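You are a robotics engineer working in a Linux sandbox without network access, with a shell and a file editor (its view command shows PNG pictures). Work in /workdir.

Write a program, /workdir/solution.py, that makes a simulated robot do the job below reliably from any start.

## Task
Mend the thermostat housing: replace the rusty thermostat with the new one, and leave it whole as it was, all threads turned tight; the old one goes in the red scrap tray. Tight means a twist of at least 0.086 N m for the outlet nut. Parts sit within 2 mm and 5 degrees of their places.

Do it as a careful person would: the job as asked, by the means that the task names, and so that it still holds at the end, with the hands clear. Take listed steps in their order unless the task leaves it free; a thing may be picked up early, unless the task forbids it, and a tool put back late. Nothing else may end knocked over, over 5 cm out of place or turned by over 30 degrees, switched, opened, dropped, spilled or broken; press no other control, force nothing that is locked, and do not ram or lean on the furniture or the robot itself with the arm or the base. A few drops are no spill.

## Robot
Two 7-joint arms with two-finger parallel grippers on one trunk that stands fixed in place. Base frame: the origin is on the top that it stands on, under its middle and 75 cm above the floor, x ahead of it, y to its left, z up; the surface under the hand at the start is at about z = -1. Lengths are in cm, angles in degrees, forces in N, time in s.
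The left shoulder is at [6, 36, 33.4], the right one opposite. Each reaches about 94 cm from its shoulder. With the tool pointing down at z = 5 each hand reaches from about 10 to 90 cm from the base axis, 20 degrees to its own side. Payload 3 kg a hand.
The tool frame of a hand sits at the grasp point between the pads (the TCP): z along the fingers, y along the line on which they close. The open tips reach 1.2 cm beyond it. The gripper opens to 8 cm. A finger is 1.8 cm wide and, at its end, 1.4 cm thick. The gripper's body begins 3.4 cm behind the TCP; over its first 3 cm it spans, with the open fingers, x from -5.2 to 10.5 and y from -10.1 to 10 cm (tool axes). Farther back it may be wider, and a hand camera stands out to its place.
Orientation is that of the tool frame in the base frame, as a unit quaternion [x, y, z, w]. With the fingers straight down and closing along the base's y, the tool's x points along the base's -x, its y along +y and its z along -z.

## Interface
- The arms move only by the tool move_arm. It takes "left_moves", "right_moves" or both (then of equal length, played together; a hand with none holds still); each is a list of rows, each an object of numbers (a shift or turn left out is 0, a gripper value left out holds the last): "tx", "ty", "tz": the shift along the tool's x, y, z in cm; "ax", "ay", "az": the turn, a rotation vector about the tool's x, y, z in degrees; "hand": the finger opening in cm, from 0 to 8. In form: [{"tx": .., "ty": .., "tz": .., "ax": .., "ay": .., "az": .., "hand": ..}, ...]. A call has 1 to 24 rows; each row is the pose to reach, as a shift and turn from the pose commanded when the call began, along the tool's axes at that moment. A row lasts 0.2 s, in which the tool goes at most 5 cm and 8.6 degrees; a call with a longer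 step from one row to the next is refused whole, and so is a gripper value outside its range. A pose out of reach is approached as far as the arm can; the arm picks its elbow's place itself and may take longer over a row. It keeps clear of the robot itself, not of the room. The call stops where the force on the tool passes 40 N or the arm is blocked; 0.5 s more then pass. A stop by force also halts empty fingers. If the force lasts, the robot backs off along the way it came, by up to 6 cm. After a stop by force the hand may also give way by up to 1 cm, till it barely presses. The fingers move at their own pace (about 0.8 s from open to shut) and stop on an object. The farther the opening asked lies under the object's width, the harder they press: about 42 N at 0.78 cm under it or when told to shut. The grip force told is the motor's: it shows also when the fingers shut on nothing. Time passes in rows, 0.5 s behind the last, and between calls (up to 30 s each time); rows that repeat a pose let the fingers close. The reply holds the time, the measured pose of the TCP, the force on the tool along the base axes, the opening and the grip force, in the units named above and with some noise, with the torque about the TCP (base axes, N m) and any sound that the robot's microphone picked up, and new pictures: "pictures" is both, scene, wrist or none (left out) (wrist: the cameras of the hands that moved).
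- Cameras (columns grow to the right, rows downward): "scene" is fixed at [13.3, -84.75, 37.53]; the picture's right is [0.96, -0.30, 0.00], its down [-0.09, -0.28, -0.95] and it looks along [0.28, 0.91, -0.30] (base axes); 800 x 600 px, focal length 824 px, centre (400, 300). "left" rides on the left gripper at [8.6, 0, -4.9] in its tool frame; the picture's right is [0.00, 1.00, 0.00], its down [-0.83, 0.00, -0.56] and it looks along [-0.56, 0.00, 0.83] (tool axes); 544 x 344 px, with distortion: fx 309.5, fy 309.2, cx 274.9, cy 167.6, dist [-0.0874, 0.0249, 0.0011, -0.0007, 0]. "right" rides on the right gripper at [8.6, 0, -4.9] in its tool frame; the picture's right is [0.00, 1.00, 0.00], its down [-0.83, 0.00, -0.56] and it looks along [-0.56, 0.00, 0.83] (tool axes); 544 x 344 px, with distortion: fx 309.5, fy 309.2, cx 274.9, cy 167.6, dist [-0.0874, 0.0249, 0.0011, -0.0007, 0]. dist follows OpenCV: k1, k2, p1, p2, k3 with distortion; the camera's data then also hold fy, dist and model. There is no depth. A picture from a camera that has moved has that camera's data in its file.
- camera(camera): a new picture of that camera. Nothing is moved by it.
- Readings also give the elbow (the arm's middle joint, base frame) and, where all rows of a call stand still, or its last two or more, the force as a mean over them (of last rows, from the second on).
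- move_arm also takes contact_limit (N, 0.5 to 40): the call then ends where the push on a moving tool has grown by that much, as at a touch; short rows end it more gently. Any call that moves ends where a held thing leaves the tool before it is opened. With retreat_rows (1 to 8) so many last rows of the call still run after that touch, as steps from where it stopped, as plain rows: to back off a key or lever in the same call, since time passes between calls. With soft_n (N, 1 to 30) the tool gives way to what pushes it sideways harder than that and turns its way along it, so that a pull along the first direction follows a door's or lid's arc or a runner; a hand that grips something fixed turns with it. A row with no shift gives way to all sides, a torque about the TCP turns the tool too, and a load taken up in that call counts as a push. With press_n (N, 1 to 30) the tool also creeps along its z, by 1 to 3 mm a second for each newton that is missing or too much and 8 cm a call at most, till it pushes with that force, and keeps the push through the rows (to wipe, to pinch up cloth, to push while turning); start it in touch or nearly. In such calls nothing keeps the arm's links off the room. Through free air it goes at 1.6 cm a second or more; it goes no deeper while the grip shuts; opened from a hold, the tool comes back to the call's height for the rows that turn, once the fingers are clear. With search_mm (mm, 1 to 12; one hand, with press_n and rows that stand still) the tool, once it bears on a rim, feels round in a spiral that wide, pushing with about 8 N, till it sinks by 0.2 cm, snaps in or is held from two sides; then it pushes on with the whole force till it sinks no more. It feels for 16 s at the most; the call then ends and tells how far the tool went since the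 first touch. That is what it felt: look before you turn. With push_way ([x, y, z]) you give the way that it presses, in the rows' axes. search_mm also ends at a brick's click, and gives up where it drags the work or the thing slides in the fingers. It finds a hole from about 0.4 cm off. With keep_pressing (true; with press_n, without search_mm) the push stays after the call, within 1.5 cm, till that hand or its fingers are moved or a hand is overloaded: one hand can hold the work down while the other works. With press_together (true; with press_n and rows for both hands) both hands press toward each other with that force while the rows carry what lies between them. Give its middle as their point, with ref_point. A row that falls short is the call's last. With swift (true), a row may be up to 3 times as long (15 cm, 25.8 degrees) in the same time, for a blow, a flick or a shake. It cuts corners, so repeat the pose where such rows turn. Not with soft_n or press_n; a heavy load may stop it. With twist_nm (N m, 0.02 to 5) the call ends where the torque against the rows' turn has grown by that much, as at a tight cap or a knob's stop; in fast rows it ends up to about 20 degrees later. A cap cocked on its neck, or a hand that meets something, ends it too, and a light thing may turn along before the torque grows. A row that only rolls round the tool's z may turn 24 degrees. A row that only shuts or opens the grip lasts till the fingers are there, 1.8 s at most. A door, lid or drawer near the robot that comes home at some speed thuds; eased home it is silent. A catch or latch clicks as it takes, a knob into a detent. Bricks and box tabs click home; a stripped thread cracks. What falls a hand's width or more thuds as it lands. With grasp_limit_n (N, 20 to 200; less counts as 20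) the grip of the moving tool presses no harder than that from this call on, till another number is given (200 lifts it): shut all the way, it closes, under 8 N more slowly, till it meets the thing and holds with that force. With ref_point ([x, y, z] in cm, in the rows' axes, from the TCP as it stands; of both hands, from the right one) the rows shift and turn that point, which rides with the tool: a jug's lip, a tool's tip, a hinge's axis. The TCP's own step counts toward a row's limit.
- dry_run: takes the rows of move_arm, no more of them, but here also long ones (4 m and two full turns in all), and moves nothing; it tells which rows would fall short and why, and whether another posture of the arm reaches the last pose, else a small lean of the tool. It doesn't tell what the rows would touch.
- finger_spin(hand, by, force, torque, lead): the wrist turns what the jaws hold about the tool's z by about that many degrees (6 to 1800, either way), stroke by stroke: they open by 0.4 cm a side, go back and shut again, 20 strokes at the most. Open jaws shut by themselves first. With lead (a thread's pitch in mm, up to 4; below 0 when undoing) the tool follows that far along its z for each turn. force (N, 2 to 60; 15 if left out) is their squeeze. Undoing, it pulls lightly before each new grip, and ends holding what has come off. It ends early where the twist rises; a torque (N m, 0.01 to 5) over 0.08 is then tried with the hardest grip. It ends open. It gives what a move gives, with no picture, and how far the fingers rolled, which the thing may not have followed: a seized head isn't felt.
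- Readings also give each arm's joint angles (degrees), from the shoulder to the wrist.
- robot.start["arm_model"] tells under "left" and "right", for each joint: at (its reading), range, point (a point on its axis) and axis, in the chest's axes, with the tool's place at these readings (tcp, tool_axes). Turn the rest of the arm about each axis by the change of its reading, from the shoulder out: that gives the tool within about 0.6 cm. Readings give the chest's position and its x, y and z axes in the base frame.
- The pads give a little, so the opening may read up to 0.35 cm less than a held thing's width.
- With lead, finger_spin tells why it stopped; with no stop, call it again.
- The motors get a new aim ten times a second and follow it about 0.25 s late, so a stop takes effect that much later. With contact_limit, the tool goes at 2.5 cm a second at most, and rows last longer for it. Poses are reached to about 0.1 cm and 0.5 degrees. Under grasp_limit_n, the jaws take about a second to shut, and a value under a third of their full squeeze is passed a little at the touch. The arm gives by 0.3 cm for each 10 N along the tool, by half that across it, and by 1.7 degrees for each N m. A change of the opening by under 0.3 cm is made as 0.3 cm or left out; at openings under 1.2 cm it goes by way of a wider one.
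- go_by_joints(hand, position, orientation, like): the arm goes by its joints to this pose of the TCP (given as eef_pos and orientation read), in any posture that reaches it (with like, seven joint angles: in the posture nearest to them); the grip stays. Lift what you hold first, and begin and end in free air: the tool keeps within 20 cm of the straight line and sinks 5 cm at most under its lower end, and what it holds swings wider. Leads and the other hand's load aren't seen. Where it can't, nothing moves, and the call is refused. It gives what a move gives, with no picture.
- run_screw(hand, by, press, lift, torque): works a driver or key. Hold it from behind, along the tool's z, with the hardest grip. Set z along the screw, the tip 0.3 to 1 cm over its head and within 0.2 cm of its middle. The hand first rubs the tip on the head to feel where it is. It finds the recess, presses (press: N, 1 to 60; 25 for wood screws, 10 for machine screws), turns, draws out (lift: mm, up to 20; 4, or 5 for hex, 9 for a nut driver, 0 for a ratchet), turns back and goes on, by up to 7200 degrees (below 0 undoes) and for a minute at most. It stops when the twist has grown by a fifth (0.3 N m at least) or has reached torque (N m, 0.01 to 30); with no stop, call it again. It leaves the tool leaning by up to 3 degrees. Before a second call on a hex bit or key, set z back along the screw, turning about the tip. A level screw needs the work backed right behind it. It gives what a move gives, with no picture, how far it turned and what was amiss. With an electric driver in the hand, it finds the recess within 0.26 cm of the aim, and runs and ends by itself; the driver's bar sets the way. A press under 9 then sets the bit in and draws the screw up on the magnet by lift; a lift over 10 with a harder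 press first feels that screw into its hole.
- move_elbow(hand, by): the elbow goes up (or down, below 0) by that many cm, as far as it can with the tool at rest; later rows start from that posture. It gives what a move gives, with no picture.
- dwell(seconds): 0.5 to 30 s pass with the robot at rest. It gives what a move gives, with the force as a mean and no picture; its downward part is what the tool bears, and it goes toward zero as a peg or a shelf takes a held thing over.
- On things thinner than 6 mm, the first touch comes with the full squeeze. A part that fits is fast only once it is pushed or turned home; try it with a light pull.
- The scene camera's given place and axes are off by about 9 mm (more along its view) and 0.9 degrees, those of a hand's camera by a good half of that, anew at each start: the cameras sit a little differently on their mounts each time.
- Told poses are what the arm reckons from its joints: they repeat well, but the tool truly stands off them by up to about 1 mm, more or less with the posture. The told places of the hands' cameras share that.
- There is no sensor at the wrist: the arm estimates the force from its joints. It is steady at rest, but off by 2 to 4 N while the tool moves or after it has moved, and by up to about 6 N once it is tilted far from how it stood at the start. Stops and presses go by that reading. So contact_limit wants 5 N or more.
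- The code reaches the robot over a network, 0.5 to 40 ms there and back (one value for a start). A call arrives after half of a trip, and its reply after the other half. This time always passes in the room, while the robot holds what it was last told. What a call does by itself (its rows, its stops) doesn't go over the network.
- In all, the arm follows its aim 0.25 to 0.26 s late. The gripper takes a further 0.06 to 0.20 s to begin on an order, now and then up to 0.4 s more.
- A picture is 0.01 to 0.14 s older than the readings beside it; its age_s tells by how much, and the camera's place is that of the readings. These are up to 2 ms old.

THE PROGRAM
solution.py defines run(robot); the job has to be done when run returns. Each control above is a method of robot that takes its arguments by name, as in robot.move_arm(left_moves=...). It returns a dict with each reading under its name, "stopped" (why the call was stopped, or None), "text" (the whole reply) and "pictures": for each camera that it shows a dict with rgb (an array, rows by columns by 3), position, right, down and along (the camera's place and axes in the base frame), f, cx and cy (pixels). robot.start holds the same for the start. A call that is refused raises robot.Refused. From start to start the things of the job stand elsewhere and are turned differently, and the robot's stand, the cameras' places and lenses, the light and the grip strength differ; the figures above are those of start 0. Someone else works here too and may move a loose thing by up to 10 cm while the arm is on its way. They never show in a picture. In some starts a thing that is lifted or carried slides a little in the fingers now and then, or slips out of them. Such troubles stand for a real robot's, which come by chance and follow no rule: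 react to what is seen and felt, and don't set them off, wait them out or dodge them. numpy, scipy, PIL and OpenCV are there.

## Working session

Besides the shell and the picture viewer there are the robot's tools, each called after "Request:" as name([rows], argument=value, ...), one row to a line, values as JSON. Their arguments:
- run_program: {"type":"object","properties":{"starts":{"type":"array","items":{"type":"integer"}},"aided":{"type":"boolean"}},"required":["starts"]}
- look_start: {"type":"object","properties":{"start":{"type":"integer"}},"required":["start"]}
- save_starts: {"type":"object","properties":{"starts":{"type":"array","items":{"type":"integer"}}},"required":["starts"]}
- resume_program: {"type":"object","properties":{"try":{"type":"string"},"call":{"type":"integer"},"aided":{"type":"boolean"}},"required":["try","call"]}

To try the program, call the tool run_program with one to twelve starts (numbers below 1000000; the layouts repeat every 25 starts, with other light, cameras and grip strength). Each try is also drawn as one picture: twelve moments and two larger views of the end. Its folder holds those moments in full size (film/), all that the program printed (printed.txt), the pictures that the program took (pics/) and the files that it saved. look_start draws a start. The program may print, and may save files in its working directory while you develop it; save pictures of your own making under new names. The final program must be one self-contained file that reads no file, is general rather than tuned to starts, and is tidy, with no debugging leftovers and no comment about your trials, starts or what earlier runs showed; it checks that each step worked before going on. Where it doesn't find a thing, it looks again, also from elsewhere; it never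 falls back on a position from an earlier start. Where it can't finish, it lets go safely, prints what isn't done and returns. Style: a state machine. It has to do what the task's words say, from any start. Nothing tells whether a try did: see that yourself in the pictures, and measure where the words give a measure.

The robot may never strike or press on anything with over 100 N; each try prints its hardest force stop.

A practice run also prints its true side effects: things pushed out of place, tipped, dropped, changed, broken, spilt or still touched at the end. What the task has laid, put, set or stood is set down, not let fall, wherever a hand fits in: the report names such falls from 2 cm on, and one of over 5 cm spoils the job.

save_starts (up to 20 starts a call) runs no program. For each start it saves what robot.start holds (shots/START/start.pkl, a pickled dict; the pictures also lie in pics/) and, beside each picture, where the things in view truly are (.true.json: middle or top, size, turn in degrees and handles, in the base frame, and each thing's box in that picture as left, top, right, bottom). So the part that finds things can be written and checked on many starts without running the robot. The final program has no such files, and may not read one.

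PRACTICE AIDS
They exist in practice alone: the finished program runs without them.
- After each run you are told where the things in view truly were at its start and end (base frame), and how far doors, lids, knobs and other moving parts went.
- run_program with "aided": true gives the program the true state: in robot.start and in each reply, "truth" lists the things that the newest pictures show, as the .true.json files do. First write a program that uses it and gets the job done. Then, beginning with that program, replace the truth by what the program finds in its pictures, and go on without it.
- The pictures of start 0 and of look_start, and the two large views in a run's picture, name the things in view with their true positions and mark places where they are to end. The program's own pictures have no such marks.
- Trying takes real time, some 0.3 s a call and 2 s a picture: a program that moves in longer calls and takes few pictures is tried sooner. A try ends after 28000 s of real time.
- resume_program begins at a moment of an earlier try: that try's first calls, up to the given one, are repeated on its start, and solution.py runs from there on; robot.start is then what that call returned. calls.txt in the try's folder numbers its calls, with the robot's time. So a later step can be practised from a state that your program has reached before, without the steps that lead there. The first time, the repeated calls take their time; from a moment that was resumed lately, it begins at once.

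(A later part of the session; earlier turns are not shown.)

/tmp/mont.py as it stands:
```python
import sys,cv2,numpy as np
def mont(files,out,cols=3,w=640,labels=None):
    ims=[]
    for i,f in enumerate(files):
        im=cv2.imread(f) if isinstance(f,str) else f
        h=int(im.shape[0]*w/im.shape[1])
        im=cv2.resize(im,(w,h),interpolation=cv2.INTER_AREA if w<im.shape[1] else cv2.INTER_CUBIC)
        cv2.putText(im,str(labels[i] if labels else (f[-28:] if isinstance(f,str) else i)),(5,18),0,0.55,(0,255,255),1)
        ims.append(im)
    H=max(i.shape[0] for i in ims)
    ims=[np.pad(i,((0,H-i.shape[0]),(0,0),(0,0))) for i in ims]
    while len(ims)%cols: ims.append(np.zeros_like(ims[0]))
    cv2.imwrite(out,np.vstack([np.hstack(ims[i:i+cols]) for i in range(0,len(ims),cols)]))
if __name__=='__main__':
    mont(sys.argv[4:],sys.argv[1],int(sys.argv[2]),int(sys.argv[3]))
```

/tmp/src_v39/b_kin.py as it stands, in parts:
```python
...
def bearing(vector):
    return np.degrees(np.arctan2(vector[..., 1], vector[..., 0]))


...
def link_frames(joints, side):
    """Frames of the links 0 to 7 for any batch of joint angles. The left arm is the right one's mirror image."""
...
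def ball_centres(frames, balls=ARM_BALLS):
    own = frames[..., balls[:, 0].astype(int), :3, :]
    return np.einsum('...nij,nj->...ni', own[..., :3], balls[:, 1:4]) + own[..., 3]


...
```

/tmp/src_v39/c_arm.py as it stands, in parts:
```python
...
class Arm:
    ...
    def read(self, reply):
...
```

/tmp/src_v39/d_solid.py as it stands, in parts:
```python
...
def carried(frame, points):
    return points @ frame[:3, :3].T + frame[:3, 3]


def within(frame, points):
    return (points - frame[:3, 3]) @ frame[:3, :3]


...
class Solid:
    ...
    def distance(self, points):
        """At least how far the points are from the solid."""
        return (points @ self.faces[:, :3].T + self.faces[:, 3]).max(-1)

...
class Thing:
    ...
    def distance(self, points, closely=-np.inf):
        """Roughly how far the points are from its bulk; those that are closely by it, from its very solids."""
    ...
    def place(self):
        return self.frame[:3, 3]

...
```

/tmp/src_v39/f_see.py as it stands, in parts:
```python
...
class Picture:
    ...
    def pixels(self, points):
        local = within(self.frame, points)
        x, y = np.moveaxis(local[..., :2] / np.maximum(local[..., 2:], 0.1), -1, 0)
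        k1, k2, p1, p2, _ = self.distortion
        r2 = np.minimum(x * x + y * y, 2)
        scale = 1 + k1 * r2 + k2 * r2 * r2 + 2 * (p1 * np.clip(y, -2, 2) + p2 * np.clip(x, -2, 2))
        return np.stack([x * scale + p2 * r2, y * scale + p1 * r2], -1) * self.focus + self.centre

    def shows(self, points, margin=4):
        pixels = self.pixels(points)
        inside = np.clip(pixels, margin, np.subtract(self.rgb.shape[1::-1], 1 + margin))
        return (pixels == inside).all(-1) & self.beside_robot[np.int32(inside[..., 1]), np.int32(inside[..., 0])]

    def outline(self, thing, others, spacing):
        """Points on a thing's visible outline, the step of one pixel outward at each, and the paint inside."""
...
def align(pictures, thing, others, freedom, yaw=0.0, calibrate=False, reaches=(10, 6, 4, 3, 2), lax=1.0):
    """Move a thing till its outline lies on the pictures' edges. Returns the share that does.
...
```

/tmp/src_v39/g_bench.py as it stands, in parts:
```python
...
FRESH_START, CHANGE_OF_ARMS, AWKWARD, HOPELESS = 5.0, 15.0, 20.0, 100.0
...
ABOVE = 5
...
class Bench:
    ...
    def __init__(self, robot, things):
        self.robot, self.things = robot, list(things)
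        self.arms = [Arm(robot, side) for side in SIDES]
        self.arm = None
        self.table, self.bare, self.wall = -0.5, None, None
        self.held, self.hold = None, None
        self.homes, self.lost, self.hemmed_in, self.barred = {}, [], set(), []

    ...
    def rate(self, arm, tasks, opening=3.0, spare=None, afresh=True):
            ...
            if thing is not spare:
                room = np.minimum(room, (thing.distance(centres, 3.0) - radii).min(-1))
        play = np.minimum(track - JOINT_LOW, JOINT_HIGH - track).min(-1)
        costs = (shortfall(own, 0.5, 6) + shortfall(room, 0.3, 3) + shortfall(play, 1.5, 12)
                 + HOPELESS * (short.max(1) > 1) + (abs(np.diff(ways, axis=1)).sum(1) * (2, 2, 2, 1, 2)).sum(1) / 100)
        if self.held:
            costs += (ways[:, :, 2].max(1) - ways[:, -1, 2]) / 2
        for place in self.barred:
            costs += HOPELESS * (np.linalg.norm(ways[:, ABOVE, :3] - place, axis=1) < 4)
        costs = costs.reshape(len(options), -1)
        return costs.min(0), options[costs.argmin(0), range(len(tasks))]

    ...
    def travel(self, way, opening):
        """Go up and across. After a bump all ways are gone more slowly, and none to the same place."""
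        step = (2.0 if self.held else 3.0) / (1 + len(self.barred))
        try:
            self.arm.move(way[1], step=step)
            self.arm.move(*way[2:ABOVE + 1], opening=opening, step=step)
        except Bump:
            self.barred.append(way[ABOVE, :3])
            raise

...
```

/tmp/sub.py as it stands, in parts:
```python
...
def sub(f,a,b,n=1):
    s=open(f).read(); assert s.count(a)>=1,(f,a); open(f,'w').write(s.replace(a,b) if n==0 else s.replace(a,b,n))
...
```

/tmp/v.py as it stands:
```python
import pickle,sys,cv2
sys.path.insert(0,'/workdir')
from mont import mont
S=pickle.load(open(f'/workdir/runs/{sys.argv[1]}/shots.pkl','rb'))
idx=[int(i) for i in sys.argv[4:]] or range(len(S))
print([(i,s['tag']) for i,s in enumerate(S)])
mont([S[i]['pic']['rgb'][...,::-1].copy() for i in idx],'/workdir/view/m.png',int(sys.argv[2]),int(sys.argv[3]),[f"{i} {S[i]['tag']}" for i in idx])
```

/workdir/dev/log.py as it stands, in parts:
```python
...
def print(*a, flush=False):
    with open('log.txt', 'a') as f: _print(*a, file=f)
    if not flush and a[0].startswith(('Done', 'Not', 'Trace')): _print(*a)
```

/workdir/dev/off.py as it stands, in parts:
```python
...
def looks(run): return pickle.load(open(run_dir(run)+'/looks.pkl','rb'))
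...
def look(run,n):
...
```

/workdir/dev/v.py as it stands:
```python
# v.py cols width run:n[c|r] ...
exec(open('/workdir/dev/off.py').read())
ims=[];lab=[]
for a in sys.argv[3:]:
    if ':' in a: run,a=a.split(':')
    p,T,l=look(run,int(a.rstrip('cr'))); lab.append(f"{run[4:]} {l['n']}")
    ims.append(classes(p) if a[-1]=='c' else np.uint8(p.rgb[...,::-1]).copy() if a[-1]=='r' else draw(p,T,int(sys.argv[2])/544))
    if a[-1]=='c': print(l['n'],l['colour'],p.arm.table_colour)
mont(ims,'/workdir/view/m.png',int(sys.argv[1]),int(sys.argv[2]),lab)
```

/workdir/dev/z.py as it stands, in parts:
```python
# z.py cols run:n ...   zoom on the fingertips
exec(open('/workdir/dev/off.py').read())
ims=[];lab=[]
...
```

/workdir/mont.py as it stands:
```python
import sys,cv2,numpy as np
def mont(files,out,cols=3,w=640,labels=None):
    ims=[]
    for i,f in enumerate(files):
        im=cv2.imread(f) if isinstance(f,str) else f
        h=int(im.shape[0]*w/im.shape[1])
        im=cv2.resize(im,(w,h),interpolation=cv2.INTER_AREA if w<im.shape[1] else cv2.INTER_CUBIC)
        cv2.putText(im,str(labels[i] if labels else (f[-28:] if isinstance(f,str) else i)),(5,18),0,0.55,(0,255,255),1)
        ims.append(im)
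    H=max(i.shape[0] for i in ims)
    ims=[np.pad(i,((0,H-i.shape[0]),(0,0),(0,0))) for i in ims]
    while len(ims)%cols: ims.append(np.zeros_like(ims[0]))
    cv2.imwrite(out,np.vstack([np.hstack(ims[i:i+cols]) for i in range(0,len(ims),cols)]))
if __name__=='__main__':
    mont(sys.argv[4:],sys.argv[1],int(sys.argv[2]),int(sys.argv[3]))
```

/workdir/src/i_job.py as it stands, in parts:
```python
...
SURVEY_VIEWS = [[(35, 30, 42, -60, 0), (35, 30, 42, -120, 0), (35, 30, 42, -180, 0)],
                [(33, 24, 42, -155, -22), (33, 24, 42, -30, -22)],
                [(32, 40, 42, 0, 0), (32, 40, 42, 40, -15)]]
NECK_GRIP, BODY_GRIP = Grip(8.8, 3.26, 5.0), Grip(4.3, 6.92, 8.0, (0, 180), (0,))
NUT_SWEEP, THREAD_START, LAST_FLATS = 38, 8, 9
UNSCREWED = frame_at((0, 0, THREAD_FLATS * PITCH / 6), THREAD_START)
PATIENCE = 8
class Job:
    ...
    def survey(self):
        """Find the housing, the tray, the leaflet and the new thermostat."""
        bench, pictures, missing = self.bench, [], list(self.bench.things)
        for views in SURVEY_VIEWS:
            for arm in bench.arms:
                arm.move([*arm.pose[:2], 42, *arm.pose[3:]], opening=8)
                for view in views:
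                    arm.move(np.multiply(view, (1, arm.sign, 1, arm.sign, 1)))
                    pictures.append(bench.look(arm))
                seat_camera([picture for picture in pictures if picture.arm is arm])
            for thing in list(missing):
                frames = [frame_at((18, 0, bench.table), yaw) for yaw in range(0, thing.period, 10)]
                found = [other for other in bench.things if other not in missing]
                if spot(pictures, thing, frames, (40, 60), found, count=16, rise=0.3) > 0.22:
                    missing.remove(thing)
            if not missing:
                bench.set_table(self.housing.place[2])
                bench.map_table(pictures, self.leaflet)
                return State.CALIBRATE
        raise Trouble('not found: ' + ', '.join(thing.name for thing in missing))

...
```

Request:
resume_program(try="042_start414", call=779, aided=true)

```text
start 414: the program ran to its end; ended at 1470 s after 54 calls; force stops 1, the hardest at 76 N; side effects: th nut1 is still touched; picture: runs/046_start414/film.png
truly, at the start (base frame, cm): thermostat housing middle [15.5, -17.3, 3.6], turned -125.0 degrees; new thermostat middle [32.4, -11.2, 1.5], turned 113.0 degrees; water outlet middle [17.2, -18.0, 7.7], turned -125.0 degrees; outlet nut middle [20.4, -20.2, 7.2], turned -125.0 degrees; outlet nut middle [16.6, -12.3, 7.2], turned -125.0 degrees; outlet nut middle [11.7, -19.5, 7.2], turned -125.0 degrees; rusty thermostat middle [16.2, -17.3, 3.7], turned -125.0 degrees; scrap top [23.3, 26.6, -0.1], turned -94.0 degrees; leaflet middle [52.5, 8.3, 12.7], turned -91.0 degrees
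truly, at the end (base frame, cm): thermostat housing middle [25.5, 0.1, 3.6], turned -124.0 degrees; new thermostat middle [26.3, 0.1, 3.7], turned -86.0 degrees; water outlet middle [27.3, -0.6, 7.7], turned -124.0 degrees; outlet nut middle [30.4, -2.7, 7.2], turned -124.0 degrees; outlet nut middle [26.6, 5.1, 7.2], turned 0.0 degrees; outlet nut middle [18.1, -18.1, 0.0], turned 30.0 degrees; red scrap tray middle [23.3, 26.6, 1.0], turned -94.0 degrees; leaflet middle [52.5, 8.3, 12.7], turned -91.0 degrees
-83.7 1256.0 ['-83.4/12', '-83.5/14', '-83.0/17', '-83.2/12', '-83.0/15'] [-125.0, -125.0, 7.0, 30.0]
-78 1282.6 ['-77.7/14', '-77.1/14', '-78.0/20', '-77.2/9', '-77.8/21'] [-125.0, -125.0, 12.0, 30.0]
-70 1309.2 ['-69.2/14', '-69.9/12', '-69.3/14', '-69.3/18', '-69.6/15'] [-125.0, -125.0, 20.0, 30.0]
-80 1335.9 ['-79.6/12', '-79.5/17', '-79.5/12', '-79.3/16', '-79.3/16'] [-125.0, -125.0, 11.0, 30.0]
-82 1363.4 ['-81.8/18', '-81.2/16', '-81.8/15', '-81.6/2!row 24 76 N ', '-81.4/14'] [-124.0, -124.0, 9.0, 30.0]
-83.7 1390.0 ['-83.1/14', '-83.2/17', '-83.4/13', '-83.0/17', '-83.3/11'] [-124.0, -124.0, 6.0, 30.0]
-85 1416.6 ['-84.5/13', '-84.5/12', '-84.5/13', '-84.7/13', '-84.2/12'] [-124.0, -124.0, 6.0, 30.0]
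-87 1443.2 ['-86.6/16', '-86.5/14', '-86.7/18', '-86.3/13', '-86.7/17'] [-124.0, -124.0, 3.0, 30.0]
-90 1469.8 ['-89.5/14', '-89.4/10', '-89.5/17', '-89.4/16', '-89.6/16'] [-124.0, -124.0, 0.0, 30.0]
```

```bash
cd /workdir; cat > solution.py <<'EOF'
import numpy as np
def run(robot):
    r=robot.start
    def yaw(r):
        x,y,_,_=r['left_orientation']; return -2*np.degrees(np.arctan2(x,y))
    def nut(r): return [t['yaw'] for t in robot.camera(camera='left')['truth'] if t['name'] in ('outlet nut','thermostat housing')]
    for name,seq,press in (('fast',[-78,-64,-78,-92]*6,15),('stop',[-74,-74,-84,-84,-84,-84,-92,-84]*3,15),('fast',[-78,-64,-78,-92]*6,15),('stop',[-74,-74,-82,-82,-82,-82,-92,-84]*3,15),('fast0',[-78,-64,-78,-92]*6,3)):
        out=[]
        for k in range(8):
            dz=(press-r['left_wrist_force'][2])*0.02
            y=yaw(r)
            r=robot.move_arm(left_moves=[dict(az=y-a,tz=dz*min(1,(i+1)/3)) for i,a in enumerate(seq)])
            out.append(f"{yaw(r):.0f}/{r['left_wrist_force'][2]:.0f}"+(('!'+r['stopped'][11:18]+r['stopped'].split(' at ')[1][:5]) if r['stopped'] else ''))
        print(name,r['clock'],*out,nut(r),r['left_eef_pos'])
EOF
```

```text
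(no output)
```

Request:
resume_program(try="042_start414", call=779, aided=true)

```text
start 414: the program ran to its end; ended at 1407 s after 45 calls; force stops 14, the hardest at 118 N; side effects: th nut1 is still touched; picture: runs/047_start414/film.png
truly, at the start (base frame, cm): thermostat housing middle [15.5, -17.3, 3.6], turned -125.0 degrees; new thermostat middle [32.4, -11.2, 1.5], turned 113.0 degrees; water outlet middle [17.2, -18.0, 7.7], turned -125.0 degrees; outlet nut middle [20.4, -20.2, 7.2], turned -125.0 degrees; outlet nut middle [16.6, -12.3, 7.2], turned -125.0 degrees; outlet nut middle [11.7, -19.5, 7.2], turned -125.0 degrees; rusty thermostat middle [16.2, -17.3, 3.7], turned -125.0 degrees; scrap top [23.3, 26.6, -0.1], turned -94.0 degrees; leaflet middle [52.5, 8.3, 12.7], turned -91.0 degrees
truly, at the end (base frame, cm): thermostat housing middle [25.6, 0.2, 3.6], turned -126.0 degrees; new thermostat middle [26.3, 0.2, 3.7], turned -87.0 degrees; water outlet middle [27.4, -0.6, 7.7], turned -126.0 degrees; outlet nut middle [30.4, -2.8, 7.2], turned -124.0 degrees; outlet nut middle [26.9, 5.1, 7.2], turned -2.0 degrees; outlet nut middle [18.1, -18.1, 0.0], turned 30.0 degrees; red scrap tray middle [23.3, 26.6, 1.0], turned -94.0 degrees; leaflet middle [52.5, 8.3, 12.7], turned -91.0 degrees
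fast 1263.2 -83/2!row 2 (78 N  -83/2!row 6 (40 N  -92/9 -92/8 -92/10 -87/5!row 22 118 N -91/11 -92/16 [-125.0, -125.0, -2.0, 30.0] [26.76, 4.99, 8.06]
stop 1290.3 -85/13 -84/13 -84/1!row 5 (81 N  -84/2!row 1 (70 N  -81/1!row 10 66 N  -83/2!row 13 60 N  -84/14 -85/-0!row 16 111 N [-125.0, -124.0, 5.0, 30.0] [26.78, 4.97, 8.05]
fast 1326.6 -85/2!row 13 44 N  -91/15 -92/12 -83/2!row 23 63 N  -85/0!row 17 66 N  -92/14 -92/15 -88/1!row 14 66 N  [-125.0, -124.0, 3.0, 30.0] [26.89, 4.84, 8.06]
stop 1364.5 -84/14 -84/13 -84/13 -84/2!row 8 (82 N  -84/14 -84/12 -84/3!row 18 50 N  -84/9 [-125.0, -124.0, 6.0, 30.0] [26.94, 4.83, 8.06]
fast0 1407.1 -92/6 -92/-1 -92/4 -92/5 -92/1 -92/3 -92/6 -92/-0 [-126.0, -124.0, -2.0, 30.0] [26.94, 4.82, 8.07]
```

```bash
cd /workdir; cat > solution.py <<'EOF'
import numpy as np
def run(robot):
    r=robot.start
    def yaw(r):
        x,y,_,_=r['left_orientation']; return -2*np.degrees(np.arctan2(x,y))
    def nut(r): return [t['yaw'] for t in robot.camera(camera='left')['truth'] if t['name'] in ('outlet nut','thermostat housing')]
    seq=[-78,-64,-78,-92]*6
    for press in (0,4,7,10,13):
        out=[]
        for k in range(3): r=robot.move_arm(left_moves=[dict(tz=(press-r['left_wrist_force'][2])*0.02)])
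        for k in range(12):
            dz=(press-r['left_wrist_force'][2])*0.01
            y=yaw(r)
            r=robot.move_arm(left_moves=[dict(az=y-a,tz=dz*min(1,(i+1)/3)) for i,a in enumerate(seq)])
            out.append(f"{r['left_wrist_force'][2]:.0f}"+((f'!{yaw(r):.0f} '+r['stopped'].split(' at ')[1][:5]) if r['stopped'] else ''))
        print(press,r['clock'],*out,nut(r),r['left_eef_pos'])
EOF
```

```text
(no output)
```

Request:
resume_program(try="042_start414", call=779, aided=true)

```text
start 414: the program crashed; ended at 1460 s after 59 calls; force stops 10, the hardest at 110 N; side effects: none; picture: runs/048_start414/film.png
truly, at the start (base frame, cm): thermostat housing middle [15.5, -17.3, 3.6], turned -125.0 degrees; new thermostat middle [32.4, -11.2, 1.5], turned 113.0 degrees; water outlet middle [17.2, -18.0, 7.7], turned -125.0 degrees; outlet nut middle [20.4, -20.2, 7.2], turned -125.0 degrees; outlet nut middle [16.6, -12.3, 7.2], turned -125.0 degrees; outlet nut middle [11.7, -19.5, 7.2], turned -125.0 degrees; rusty thermostat middle [16.2, -17.3, 3.7], turned -125.0 degrees; scrap top [23.3, 26.6, -0.1], turned -94.0 degrees; leaflet middle [52.5, 8.3, 12.7], turned -91.0 degrees
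truly, at the end (base frame, cm): thermostat housing middle [24.6, 1.6, 3.6], turned -125.0 degrees; new thermostat middle [25.4, 1.5, 3.7], turned -86.0 degrees; water outlet middle [26.4, 0.9, 7.7], turned -125.0 degrees; outlet nut middle [29.4, -1.3, 7.2], turned -124.0 degrees; outlet nut middle [25.8, 6.5, 7.2], turned 53.0 degrees; outlet nut middle [18.1, -18.1, 0.0], turned 30.0 degrees; red scrap tray middle [23.3, 26.6, 1.0], turned -94.0 degrees; leaflet middle [52.5, 8.3, 12.7], turned -91.0 degrees
0 1292.3 -0 -0 1 0 -0 0!-84 63 N  -0 -1 0 1 1 0 [-126.0, -126.0, -1.0, 30.0] [26.52, 5.15, 8.39]
4 1356.8 4 1 5 5 1!-87 81 N  1 2!-90 60 N  2 2!-87 85 N  1!-90 50 N  1 2 [-128.0, -128.0, 1.0, 30.0] [26.38, 5.12, 8.38]
7 1418.9 2!-90 44 N  5 4 3!-90 82 N  2 4 5 5 8 5 4!-90 110 N 0 [-129.0, -128.0, 2.0, 30.0] [26.26, 4.88, 8.41]
Traceback (most recent call last):
  File "solution.py", line 15, in run
    out.append(f"{r['left_wrist_force'][2]:.0f}"+((f'!{yaw(r):.0f} '+r['stopped'].split(' at ')[1][:5]) if r['stopped'] else ''))
                                                                     ~~~~~~~~~~~~~~~~~~~~~~~~~~^^^
IndexError: list index out of range
```

```bash
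cd /workdir; grep -n "wrench_nut -60 0\.\|wrench_nut 30" -B3 runs/042_start409/log.txt | cut -c1-170 | head -40
```

```text
22-  44     56   settle [ 0.02 -0.    0.01] [-0.18  0.01] F [ 0.1 -2.4 -0.7]
23-  48     61    go [ 0.03 -0.02  0.53] F [-2.6  3.6 11.6] 1.23
24-  52     64    go [-0.06 -0.    0.01] F [-1.3 -0.4 -1. ] 1.82
25:  53     65   wrench_nut 30 None 23/0 23/10 23/6  hyaw []
--
44- 102    208   settle [-0.03  0.03  0.02] [ 0.27 -0.13] F [ 0.4 -1.6  0.2]
45- 106    213    go [-0.04  0.03  0.44] F [-1.7  3.1 11.4] 1.26
46- 110    216    go [-0.02  0.01 -0.01] F [ 1.4 -0.3  0.7] 1.85
47: 111    217   wrench_nut 30 None 26/-14 26/2 26/3  hyaw []
--
66- 160    360   settle [-0.03  0.01  0.  ] [-0.13 -0.05] F [ 0.7 -2.4  0.1]
67- 164    364    go [-0.03 -0.02  0.42] F [-0.2  2.7 10.6] 1.26
68- 168    368    go [ 0.   -0.01  0.  ] F [ 0.6 -2.2 -0.2] 1.85
69: 169    369   wrench_nut 30 None 26/-4 26/16 26/7  hyaw []
--
235- 549    956   sees housing True 0.9 [ 23.01 -11.31  -0.89] -6.78 
236- 552    960    go [-0.01 -0.03  0.48] F [-0.3  1.  11. ] 1.26
237- 566    971    go [-0.02 -0.07 -0.  ] F [ 1.2 -2.1 -0.4] 1.82
238: 575    978   wrench_nut -60 0.23 26/30 26/19 26/31 29/27 40/35 40/32 40/37 40/32 40/30 40/23 40/18 40/21 40/22 82/4 82/10 82/11 82/10 82/-1 82/-3 82/9 82/-6  hyaw []
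--
295- 725   1179   sees housing True 0.82 [ 23.18 -11.65  -0.89] -7.3 
296- 728   1183    go [0.03 0.   0.51] F [-1.1  1.1 12.9] 1.23
297- 741   1193    go [-0.    0.    0.06] F [ 1.3 -2.6  0.8] 1.85
298: 750   1199   wrench_nut -60 0.29 23/9 23/12 23/25 29/42 29/38 29/31 29/32 29/30 33/25 33/37 33/34 33/41 85/7 85/0 85/8 85/8 85/2 85/7 85/1 85/6  hyaw []
--
368- 915   1423   sees housing True 0.81 [ 23.15 -11.89  -0.89] -7.28 
369- 918   1427    go [ 0.01 -0.01  0.49] F [-0.3  2.6  9. ] 1.23
370- 932   1438    go [0.02 0.05 0.03] F [-0.2 -2.7 -1.3] 1.89
371: 941   1445   wrench_nut -60 0.13 23/3 23/-5 23/25 26/24 36/27 36/24 36/27 36/22 36/26 36/19 36/15 36/14 36/6 89/1 89/4 89/3 89/-1 89/12 89/9 89/12 89/10  hyaw []
```

```bash
cd /workdir; cat > /tmp/cross.py <<'EOF'
import numpy as np
OFF=0
def run(robot):
    r=robot.start
    S='left' if r['left_finger_gap']<1.5 else 'right'
    def yaw(r):
        x,y,_,_=r[S+'_orientation']; return -2*np.degrees(np.arctan2(x,y))
    y0=yaw(r)-OFF
    rel=lambda r:(yaw(r)-y0+180)%360-180
    def nut(r): return [t['yaw'] for t in robot.camera(camera=S)['truth'] if t['name'] in ('outlet nut','thermostat housing')]
    seq=[16,30,16,2]*6
    for press in (12,12):
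        out=[]
        for k in range(10):
            dz=(press-r[S+'_wrist_force'][2])*0.015
            y=rel(r)
            r=robot.move_arm(**{S+'_moves':[dict(az=y-a,tz=dz*min(1,(i+1)/3)) for i,a in enumerate(seq)]})
            out.append(f"{r[S+'_wrist_force'][2]:.0f}"+((f'!{rel(r):.0f} '+r['stopped'][15:17]+' '+r['stopped'].split(' at ')[-1][:5]) if r['stopped'] else ''))
        print(press,r['clock'],*out,nut(r),r[S+'_eef_pos'])
EOF
cp /tmp/cross.py solution.py
```

```text
(no output)
```

Request:
resume_program(try="042_start409", call=48, aided=true)

```text
start 409: the program ran to its end; ended at 168 s after 22 calls; force stops 0; side effects: th nut0 is still touched; picture: runs/049_start409/film.png
truly, at the start (base frame, cm): thermostat housing middle [21.9, -11.5, 3.3], turned -99.0 degrees; new thermostat middle [9.5, -22.5, 1.2], turned -90.0 degrees; water outlet middle [23.8, -11.3, 7.3], turned -99.0 degrees; outlet nut middle [27.6, -11.9, 6.9], turned -99.0 degrees; outlet nut middle [20.8, -6.5, 6.9], turned -99.0 degrees; outlet nut middle [19.5, -15.1, 6.9], turned -99.0 degrees; leaflet middle [48.5, -13.6, 12.4], turned -91.0 degrees
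truly, at the end (base frame, cm): thermostat housing middle [21.9, -11.6, 3.3], turned -99.0 degrees; new thermostat middle [9.5, -22.5, 1.2], turned -90.0 degrees; water outlet middle [23.8, -11.5, 7.3], turned -99.0 degrees; outlet nut middle [27.6, -12.1, 6.9], turned -96.0 degrees; outlet nut middle [20.9, -6.6, 6.9], turned -99.0 degrees; outlet nut middle [19.5, -15.2, 6.9], turned -99.0 degrees; leaflet middle [48.5, -13.6, 12.4], turned -91.0 degrees; red scrap tray middle [24.8, 16.0, 0.6], turned -99.0 degrees
12 114.5 9 11 12 13 11 11 12 11 13 10 [-99.0, -96.0, -99.0, -99.0] [27.65, -12.03, 8.08]
12 168.3 14 11 12 13 12 13 12 13 10 14 [-99.0, -96.0, -99.0, -99.0] [27.61, -12.07, 8.08]
```

```bash
cd /workdir; sed 's/^OFF=0/OFF=30/' /tmp/cross.py > solution.py
```

```text
(no output)
```

Request:
resume_program(try="042_start409", call=728, aided=true)

```text
start 409: the program ran to its end; ended at 1292 s after 22 calls; force stops 3, the hardest at 72 N; side effects: th nut1 is still touched; picture: runs/050_start409/film.png
truly, at the start (base frame, cm): thermostat housing middle [21.9, -11.5, 3.3], turned -99.0 degrees; new thermostat middle [9.5, -22.5, 1.2], turned -90.0 degrees; water outlet middle [23.8, -11.3, 7.3], turned -99.0 degrees; outlet nut middle [27.6, -11.9, 6.9], turned -99.0 degrees; outlet nut middle [20.8, -6.5, 6.9], turned -99.0 degrees; outlet nut middle [19.5, -15.1, 6.9], turned -99.0 degrees; leaflet middle [48.5, -13.6, 12.4], turned -91.0 degrees
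truly, at the end (base frame, cm): thermostat housing middle [21.7, -11.7, 3.3], turned -103.0 degrees; water outlet middle [23.7, -11.6, 7.3], turned -103.0 degrees; outlet nut middle [21.0, -6.6, 6.9], turned 17.0 degrees; outlet nut middle [30.0, -25.0, -0.3], turned -90.0 degrees; rusty thermostat middle [24.3, 14.0, 1.6], turned 50.0 degrees; red scrap tray middle [24.8, 16.0, 0.6], turned -99.0 degrees; leaflet middle [48.5, -13.6, 12.4], turned -91.0 degrees
12 1240.1 6 8 11 -2!23 24 72 N  9 8 1!22 24 55 N  -2 6 6 [-102.0, -103.0, 17.0, -90.0] [21.26, -7.27, 7.77]
12 1292.0 1!17 17 69 N  5 8 8 10 11 10 15 13 8 [-103.0, -103.0, 17.0, -90.0] [21.19, -7.31, 7.73]
```

```bash
cd /workdir; grep -n "fit_outlet ==" -A32 runs/042_start414/log.txt | cut -c1-200 | tail -22; grep "SLID\|slipped" runs/034_start217/log.txt | cut -c1-200;  grep "SLID\|slipped" runs/042_start414/log.txt | cut -c1-200
```

```text
192- 433    764   check_hold outlet 0.94 gap 3.22 fit [-0.05  0.01  5.82] [-0.1  0.1 -0.2] hold [-0.05 -0.01  5.81]  
193- 433    764   sees housing True 0.94 [26.1   0.09 -0.52] -33.96 
194- 442    770   settle [0.01 0.06 0.02] [ 0.21 -0.13] F [ 2.   0.5 -1. ]
195- 443    772   go [-0.    0.01 -0.03] F [ 1.5 -0.2 -0.1] 3.22
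196- 445    779   go [-0.03  0.    0.15] F [-0.4 -1.3  0.3] 3.22
197- 446    779   check_hold outlet 0.94 gap 3.22 fit [-0.02 -0.04  5.83] [-0.1  0.6 -0.2] hold [-0.05 -0.01  5.81]  
198- 450    782    sees housing True 0.92 [26.09  0.11 -0.52] -33.82 
199- 450    782   sits outlet True 0.91 [-0.01  0.03 -0.04] 0.14 
200- 450    782  fit_nut ========= cpu 51
201- 450    782    take_up left
202- 462    805   approach left [  29.12  -18.04   13.18 -120.15    0.  ] cost l2 r3 r229 r227 l2 r2 q [ 61.  23.   6. 119.  -4.  38. -50.]
203- 463    805   sees nut True 1.0 [ 29.1  -18.01  -0.52] 120.13 
204- 465    810   sees nut True 0.91 [ 29.05 -18.05  -0.52] 119.8 
205- 466    811   settle [-0.04 -0.    0.06] [0.04 0.14] F [ 1.6 -0.5  0.6]
206- 468    813   settle [-0.   -0.01  0.05] [0.04 0.14] F [2.1 0.9 1. ]
207- 470    814   grasp nut 1.26 24.0 [-0.01 -0.    1.55] F [2.2 0.9 1.1]
208- 472    815   check_hold nut 1.0 gap 1.26 fit [-0.01 -0.    1.58] [-0.  0.  0.] hold [-0.01 -0.    1.55]  
209- 475    820   approach left [  30.25   -2.67   13.23 -205.82    0.26] cost l5 q [  38.    6.   19.  146.   -4.   28. -145.]
210- 476    820   check_hold nut 0.91 gap 1.26 fit [-0.01 -0.    1.57] [-0.  0. -0.] hold [-0.01 -0.    1.55]  
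211- 476    820   sees housing True 0.79 [26.12  0.09 -0.52] -33.55 
212- 478    821   check_hold nut 0.98 gap 1.26 fit [-0.01 -0.    1.58] [ 0.  0. -0.] hold [-0.01 -0.    1.55]  
213- 478    821   sees housing True 0.85 [26.13  0.05 -0.52] -33.47 
 248    543   check_hold outlet 0.91 gap 3.27 fit [ 0.09 -0.04  4.71] [ 0.   0.7 -0.1] hold [ 0.07 -0.    4.75] SLID err [-0.04  0.01  0.04] 0.8 tilt 0
 272    569   check_hold rusty thermostat 0.91 gap 2.0 fit [0.05 0.01 4.27] [ 0.  -0.   0.1] hold [-0.13 -0.    4.33] SLID err [-0.04 -0.    0.12] -0.3 tilt 0
 333    638   check_hold new thermostat 0.97 gap 2.0 fit [ 0.11 -0.01  4.3 ] [-0.   0.4  0.1] hold [-0.01 -0.    4.36] SLID err [ 0.06 -0.01  0.1 ] -0.4 tilt 0
  51     72    TROUBLE in check_hold the housing has slipped out of the fingers
RECOVER: the housing has slipped out of the fingers
 300    616   check_hold outlet 0.59 gap 3.22 fit [-0.07 -0.06  4.91] [ 1.3 -0.1 -0.5] hold [-0.02 -0.    4.76] SLID 
 352    678   check_hold rusty thermostat 0.77 gap 1.99 fit [-0.11 -0.02  4.28] [-0.  -0.1 -0.2] hold [-0.21  0.    4.3 ] SLID 
 427    757   check_hold outlet 0.89 gap 3.22 fit [-0.05 -0.01  5.81] [ 0.1 -0.6 -0.3] hold [-0.05 -0.    4.8 ] SLID 
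```

```bash
cd /workdir; export OMP_NUM_THREADS=1 OPENBLAS_NUM_THREADS=1; python - <<'EOF'
exec(open('/workdir/dev/off.py').read())
run='042_start420'
last=-99
for l in looks(run)[9:]:
    if l['n']-last<6: continue
    p,T,_=look(run,l['n'])
    lf=[t for t in T if t.name=='leaflet'][0]
    side=l['side']; q=l['joints'][list(SIDES).index(side)]
    cl=(lf.distance(ball_centres(link_frames(q,side)),9)-ARM_BALLS[:,4]).min()
    pts,_,_=p.outline(lf,[t for t in T if t is not lf],3.0)
    if len(pts)>90:
        f=lf.frame; s=align([p],lf,[t for t in T if t is not lf],(1,1,0,0,0,3),reaches=(16,10,6,4,3))
        m=pts.mean(0); print(l['n'],len(pts),round(s,2),(carried(lf.frame,within(f,m))-m)[:2],round(lf.yaw-bearing(f[:,0]),1),'clear',round(cl,1)); last=l['n']
    elif cl<3: print(l['n'],'clear',round(cl,1))
EOF
```

```text
87 clear 2.4
143 234 0.93 [0.1  0.23] -0.5 clear 7.4
204 219 0.96 [0.17 0.27] -0.5 clear 7.9
215 157 0.74 [0.15 0.84] -0.6 clear 10.9
222 162 0.73 [0.04 0.79] -0.5 clear 11.3
250 clear 1.3
336 171 0.85 [-0.15  0.7 ] -1.9 clear 10.8
345 180 0.93 [0.11 0.51] -0.5 clear 11.5
358 clear 1.7
360 clear 1.7
367 clear 1.4
369 clear 1.5
373 91 0.51 [0.21 0.01] -0.1 clear 10.3
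385 148 0.68 [0.26 0.21] -0.3 clear 9.9
398 185 1.0 [ 0.37 -0.44] 0.1 clear 10.7
577 234 0.99 [ 0.22 -0.67] -0.2 clear 7.5
585 clear 1.9
587 clear 2.4
748 219 0.95 [ 0.23 -0.52] -0.1 clear 7.8
760 clear 2.4
762 clear 2.8
```

```bash
cd /workdir; export OMP_NUM_THREADS=1 OPENBLAS_NUM_THREADS=1; awk '$1>=345 && $1<=386' runs/042_start420/log.txt | cut -c1-200; python - <<'EOF'
exec(open('/workdir/dev/off.py').read())
run='042_start420'
for l in looks(run)[9:]:
    if not 350<l['n']<375: continue
    p,T,_=look(run,l['n'])
    lf=[t for t in T if t.name=='leaflet'][0]
    side=l['side']; q=l['joints'][list(SIDES).index(side)]
    c=ball_centres(link_frames(q,side)); d=lf.distance(c,12)-ARM_BALLS[:,4]
    print(l['n'],lf.place,lf.yaw,[(ARM_BALLS[i],within(lf.frame,c[i]),round(d[i],1)) for i in np.argsort(d)[:2]])
EOF
python dev/v.py 3 520 042_start420:345 358 360 367 373 385
```

```text
 345    672    sees housing True 0.92 [20.79 -4.68 -0.48] -9.55 
 345    672   sits new thermostat True 0.92 [-0.01 -0.03  0.04] 0.11 
 345    672  fit_outlet ========= cpu 25
 345    672    take_up right
 357    696   approach right [36.27 17.22 10.32  1.51  0.  ] cost l2 r3 l1 r3 l21 l20 r16 l2 q [ 61.  30.  -0. 113.   1.  37.  58.]
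 358    696   sees outlet True 0.88 [36.17 17.2  -0.48] -38.24 
 360    698   sees outlet True 0.89 [36.22 17.22 -0.48] -38.09 
 363    701   settle [ 0.    0.02 -0.05] [0.03 0.11] F [ 0.7  1.1 -0.1]
 365    704   settle [ 0.02  0.03 -0.  ] [0.03 0.11] F [ 1.1  0.3 -1.1]
 367    705   grasp outlet 3.21 22.7 [-0.  -0.   4.8] F [ 1.1  0.4 -0.9]
 369    706   check_hold outlet 0.88 gap 3.21 fit [-0.01  0.01  4.79] [ 0.1 -0.4  0.1] hold [-0.  -0.   4.8]  
 372    711   approach right [20.8  -4.68 13.63 30.48  0.11] cost r6 r18 q [ 59. -10.   6. 166.   3.  24.  32.]
 373    711   check_hold outlet 0.92 gap 3.21 fit [-0.02 -0.    4.8 ] [ 0.  -0.3  0.2] hold [-0.  -0.   4.8]  
 373    711   sees housing True 0.95 [20.73 -4.61 -0.48] -9.15 
 375    712   check_hold outlet 0.92 gap 3.21 fit [-0.04  0.    4.8 ] [ 0.  -0.2  0.2] hold [-0.  -0.   4.8]  
 375    712   sees housing True 0.94 [20.74 -4.62 -0.48] -9.16 
 377    714   settle [0.03 0.01 0.  ] [-0.28 -0.09] F [-1.1  0.1 -0.3]
 378    716   go [ 0.03 -0.06  0.01] F [ 0.6 -1.1  0.8] 3.21
 380    722   go [ 0.01 -0.02  0.11] F [0.9 0.5 3.5] 3.21
 381    722   check_hold outlet 0.95 gap 3.21 fit [-0.06 -0.    4.81] [ 0.1 -0.4  0.4] hold [-0.  -0.   4.8]  
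 385    725    sees housing True 0.97 [20.79 -4.63 -0.48] -9.4 
 385    725   sits outlet True 0.89 [ 0.02  0.01 -0.  ] 0.16 
 385    725  fit_nut ========= cpu 26
 385    725    take_up left
358 [36.61 -8.64 -0.48] 3.6622354044956267 [(array([ 7. , -4. , -1.2, -5.9,  1.9]), array([ 5.28, 24.58, 16.73]), np.float64(1.7)), (array([ 7. , -3.6,  0. , -9. ,  2.4]), array([ 4.93, 25.79, 19.83]), np.float64(2.4))]
360 [36.61 -8.64 -0.48] 3.6622354044956267 [(array([ 7. , -4. , -1.2, -5.9,  1.9]), array([ 5.17, 24.6 , 13.72]), np.float64(1.7)), (array([ 7. , -3.6,  0. , -9. ,  2.4]), array([ 4.82, 25.8 , 16.82]), np.float64(2.4))]
367 [36.61 -8.64 -0.48] 3.6622354044956267 [(array([ 7.  ,  0.  , -2.67, -5.6 ,  2.3 ]), array([ 1.21, 23.17, 10.43]), np.float64(1.4)), (array([ 7.  ,  0.  , -5.33, -5.6 ,  2.3 ]), array([ 1.14, 20.51, 10.42]), np.float64(1.4))]
369 [36.61 -8.64 -0.48] 3.6622354044956267 [(array([ 7. , -4. , -1.2, -5.9,  1.9]), array([ 5.19, 24.43, 11.56]), np.float64(1.5)), (array([ 7.  ,  0.  , -2.67, -5.6 ,  2.3 ]), array([ 1.14, 23.08, 11.28]), np.float64(1.8))]
373 [36.61 -8.64 -0.48] 3.6622354044956267 [(array([ 5. ,  0. ,  9. , -5. ,  3.2]), array([-28.76,   0.24,  39.3 ]), np.float64(10.3)), (array([ 5. ,  0. ,  8.5, -9. ,  3.2]), array([-29.17,  -1.42,  42.96]), np.float64(13.6))]
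```

View /workdir/view/m.png

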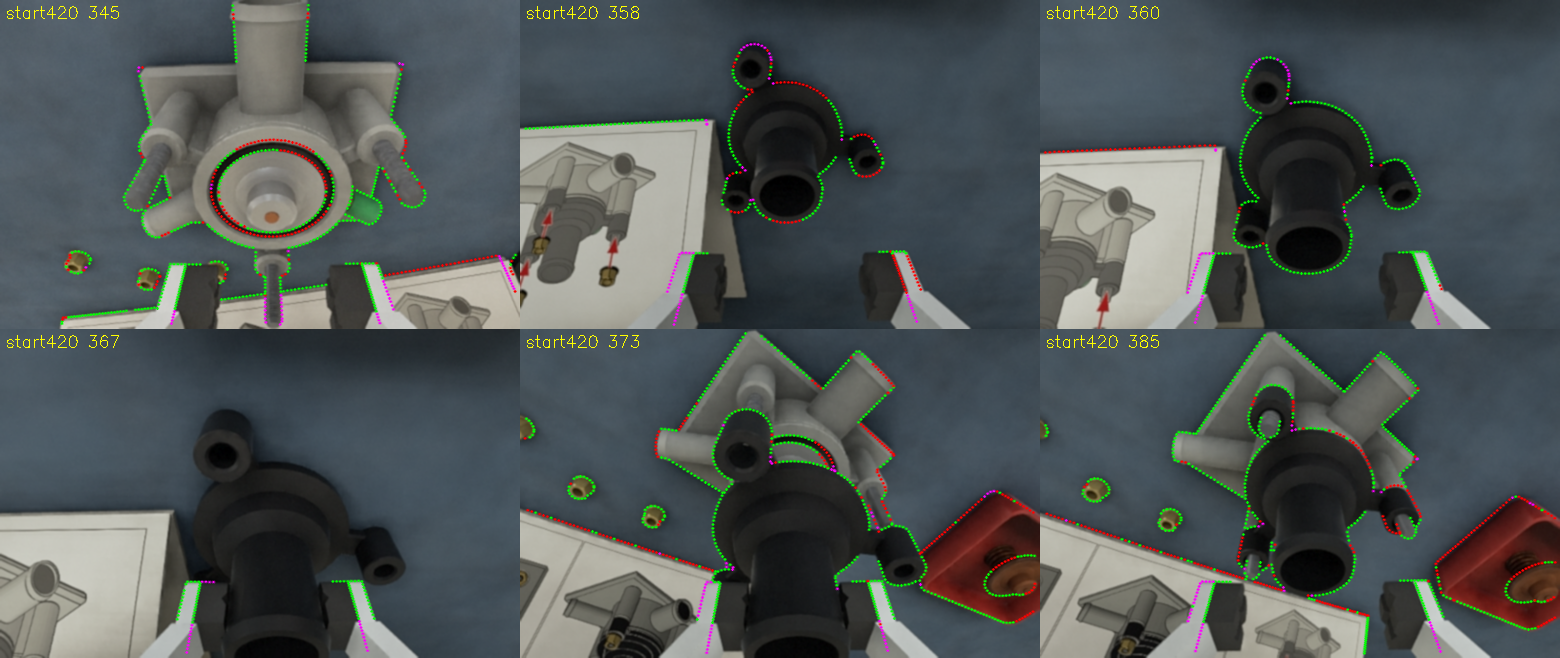

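```bash
cd /workdir; cp -r src /tmp/src_v42; python - <<'EOF'
exec(open('/tmp/sub.py').read())
sub('src/g_bench.py',"costs += HOPELESS * (np.linalg.norm(ways[:, ABOVE, :3] - place, axis=1) < 4)","costs += 2 * AWKWARD * (np.linalg.norm(ways[:, ABOVE, :3] - place, axis=1) < 4)")
sub('src/g_bench.py',"After a bump all ways are gone more slowly, and none to the same place.","After a bump all ways are gone more slowly, and those to the same place are shunned.")
sub('src/g_bench.py',"self.barred","self.bumps",0)
sub('src/i_job.py',"""                [(32, 40, 42, 0, 0), (32, 40, 42, 40, -15)]]
""","""                [(32, 40, 42, 0, 0), (32, 40, 42, 40, -15)]]
# How well a thing has to match after each round; with more of the table seen, the best match is more surely right.
SURVEY_MATCHES = (0.22, 0.16, 0.1)
""")
sub('src/i_job.py',"for views in SURVEY_VIEWS:","for views, match in zip(SURVEY_VIEWS, SURVEY_MATCHES):")
sub('src/i_job.py',"count=16, rise=0.3) > 0.22:","count=16, rise=0.3) > match:")
EOF
./build.sh final; awk 'length>120{print FILENAME": "FNR": "length}' src/*.py; python -m pyflakes solution.py 2>&1 | head; python -m pycodestyle --max-line-length=120 solution.py 2>&1 | head -3; cat dev/drop.py
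```

```text
1799 solution.py
src/e_parts.py: 47: 121
src/g_bench.py: 259: 127
src/g_bench.py: 262: 122
src/g_bench.py: 269: 123
src/h_hand.py: 32: 121
src/i_job.py: 112: 121
src/i_job.py: 294: 122
python3.13: No module named pyflakes
python3.13: No module named pycodestyle

# forced drops
DROP = dict(p=0.5, rows=None, count=0, most=6)
_g = Fitter.grasp
def _grasp(b, part):
    _g(b, part)
    rng = DROP.setdefault('rng', np.random.default_rng(int(abs(b.arms[0].robot.start['left_eef_pos'][0]) * 1000) + P.n))
    DROP['bench'] = b
    DROP['rows'] = int(rng.uniform(2, 36)) if rng.random() < DROP['p'] * (part.lean < 10) and DROP['count'] < DROP['most'] else None
Fitter.grasp = _grasp
_pl = Arm.play
def _playd(a, poses, openings=None, **k):
    if DROP['rows'] is None or not DROP['bench'].held: return _pl(a, poses, openings, **k)
    if DROP['rows'] > len(poses):
        DROP['rows'] -= len(poses)
        return _pl(a, poses, openings, **k)
    n, DROP['rows'] = DROP['rows'], None
    DROP['count'] += 1
    _pl(a, poses[:n], None, **k)
    say('DROP', DROP['bench'].held.name, a.pose, 'from housing', *[np.linalg.norm(t.place[:2] - a.pose[:2]).round(1) for t in DROP['bench'].things if t.name == 'housing'])
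    _pl(a, [a.pose], [a.gap + 0.5])
    _pl(a, [raised(a.pose, 1.5), raised(a.pose, 3)])
    _pl(a, [a.pose], [0])
    return 'forced drop'
Arm.play = _playd
```

```bash
cd /workdir; export OMP_NUM_THREADS=1 OPENBLAS_NUM_THREADS=1; python - <<'EOF'
exec(open('/workdir/dev/off.py').read())
tot=np.zeros((900,1260,3)); W=np.zeros((900,1260))
v,u=np.mgrid[0:900,0:1260]
t=1-v/900
P=np.stack([13.4*t,21-u/30,26.5*t],-1)
for run in ['042_start420','042_start409']:
  for l in looks(run)[:70]:
    p,T,_=look(run,l['n'])
    lf=[t for t in look(run,100)[1] if t.name=='leaflet'][0]
    X=carried(lf.frame,P)
    if p.shows(X[::60,::60]).sum()<10: continue
    align([p],lf,[],(1,1,1,1,1,2)); X=carried(lf.frame,P)
    px=np.float32(p.pixels(X)); ok=cv2.remap(cv2.erode(p.clear,np.ones((25,25))),px,None,cv2.INTER_NEAREST)
    J=abs(np.gradient(px[...,0],axis=0)*np.gradient(px[...,1],axis=1)-np.gradient(px[...,0],axis=1)*np.gradient(px[...,1],axis=0))*ok
    im=cv2.remap(p.rgb,px,None,cv2.INTER_CUBIC)
    m=J>W; tot[m]=im[m]; W[m]=J[m]
    if l['n']>13: break
cv2.imwrite('view/m.png',np.uint8(tot.clip(0,255))[...,::-1])
EOF
```

```text
(no output)
```

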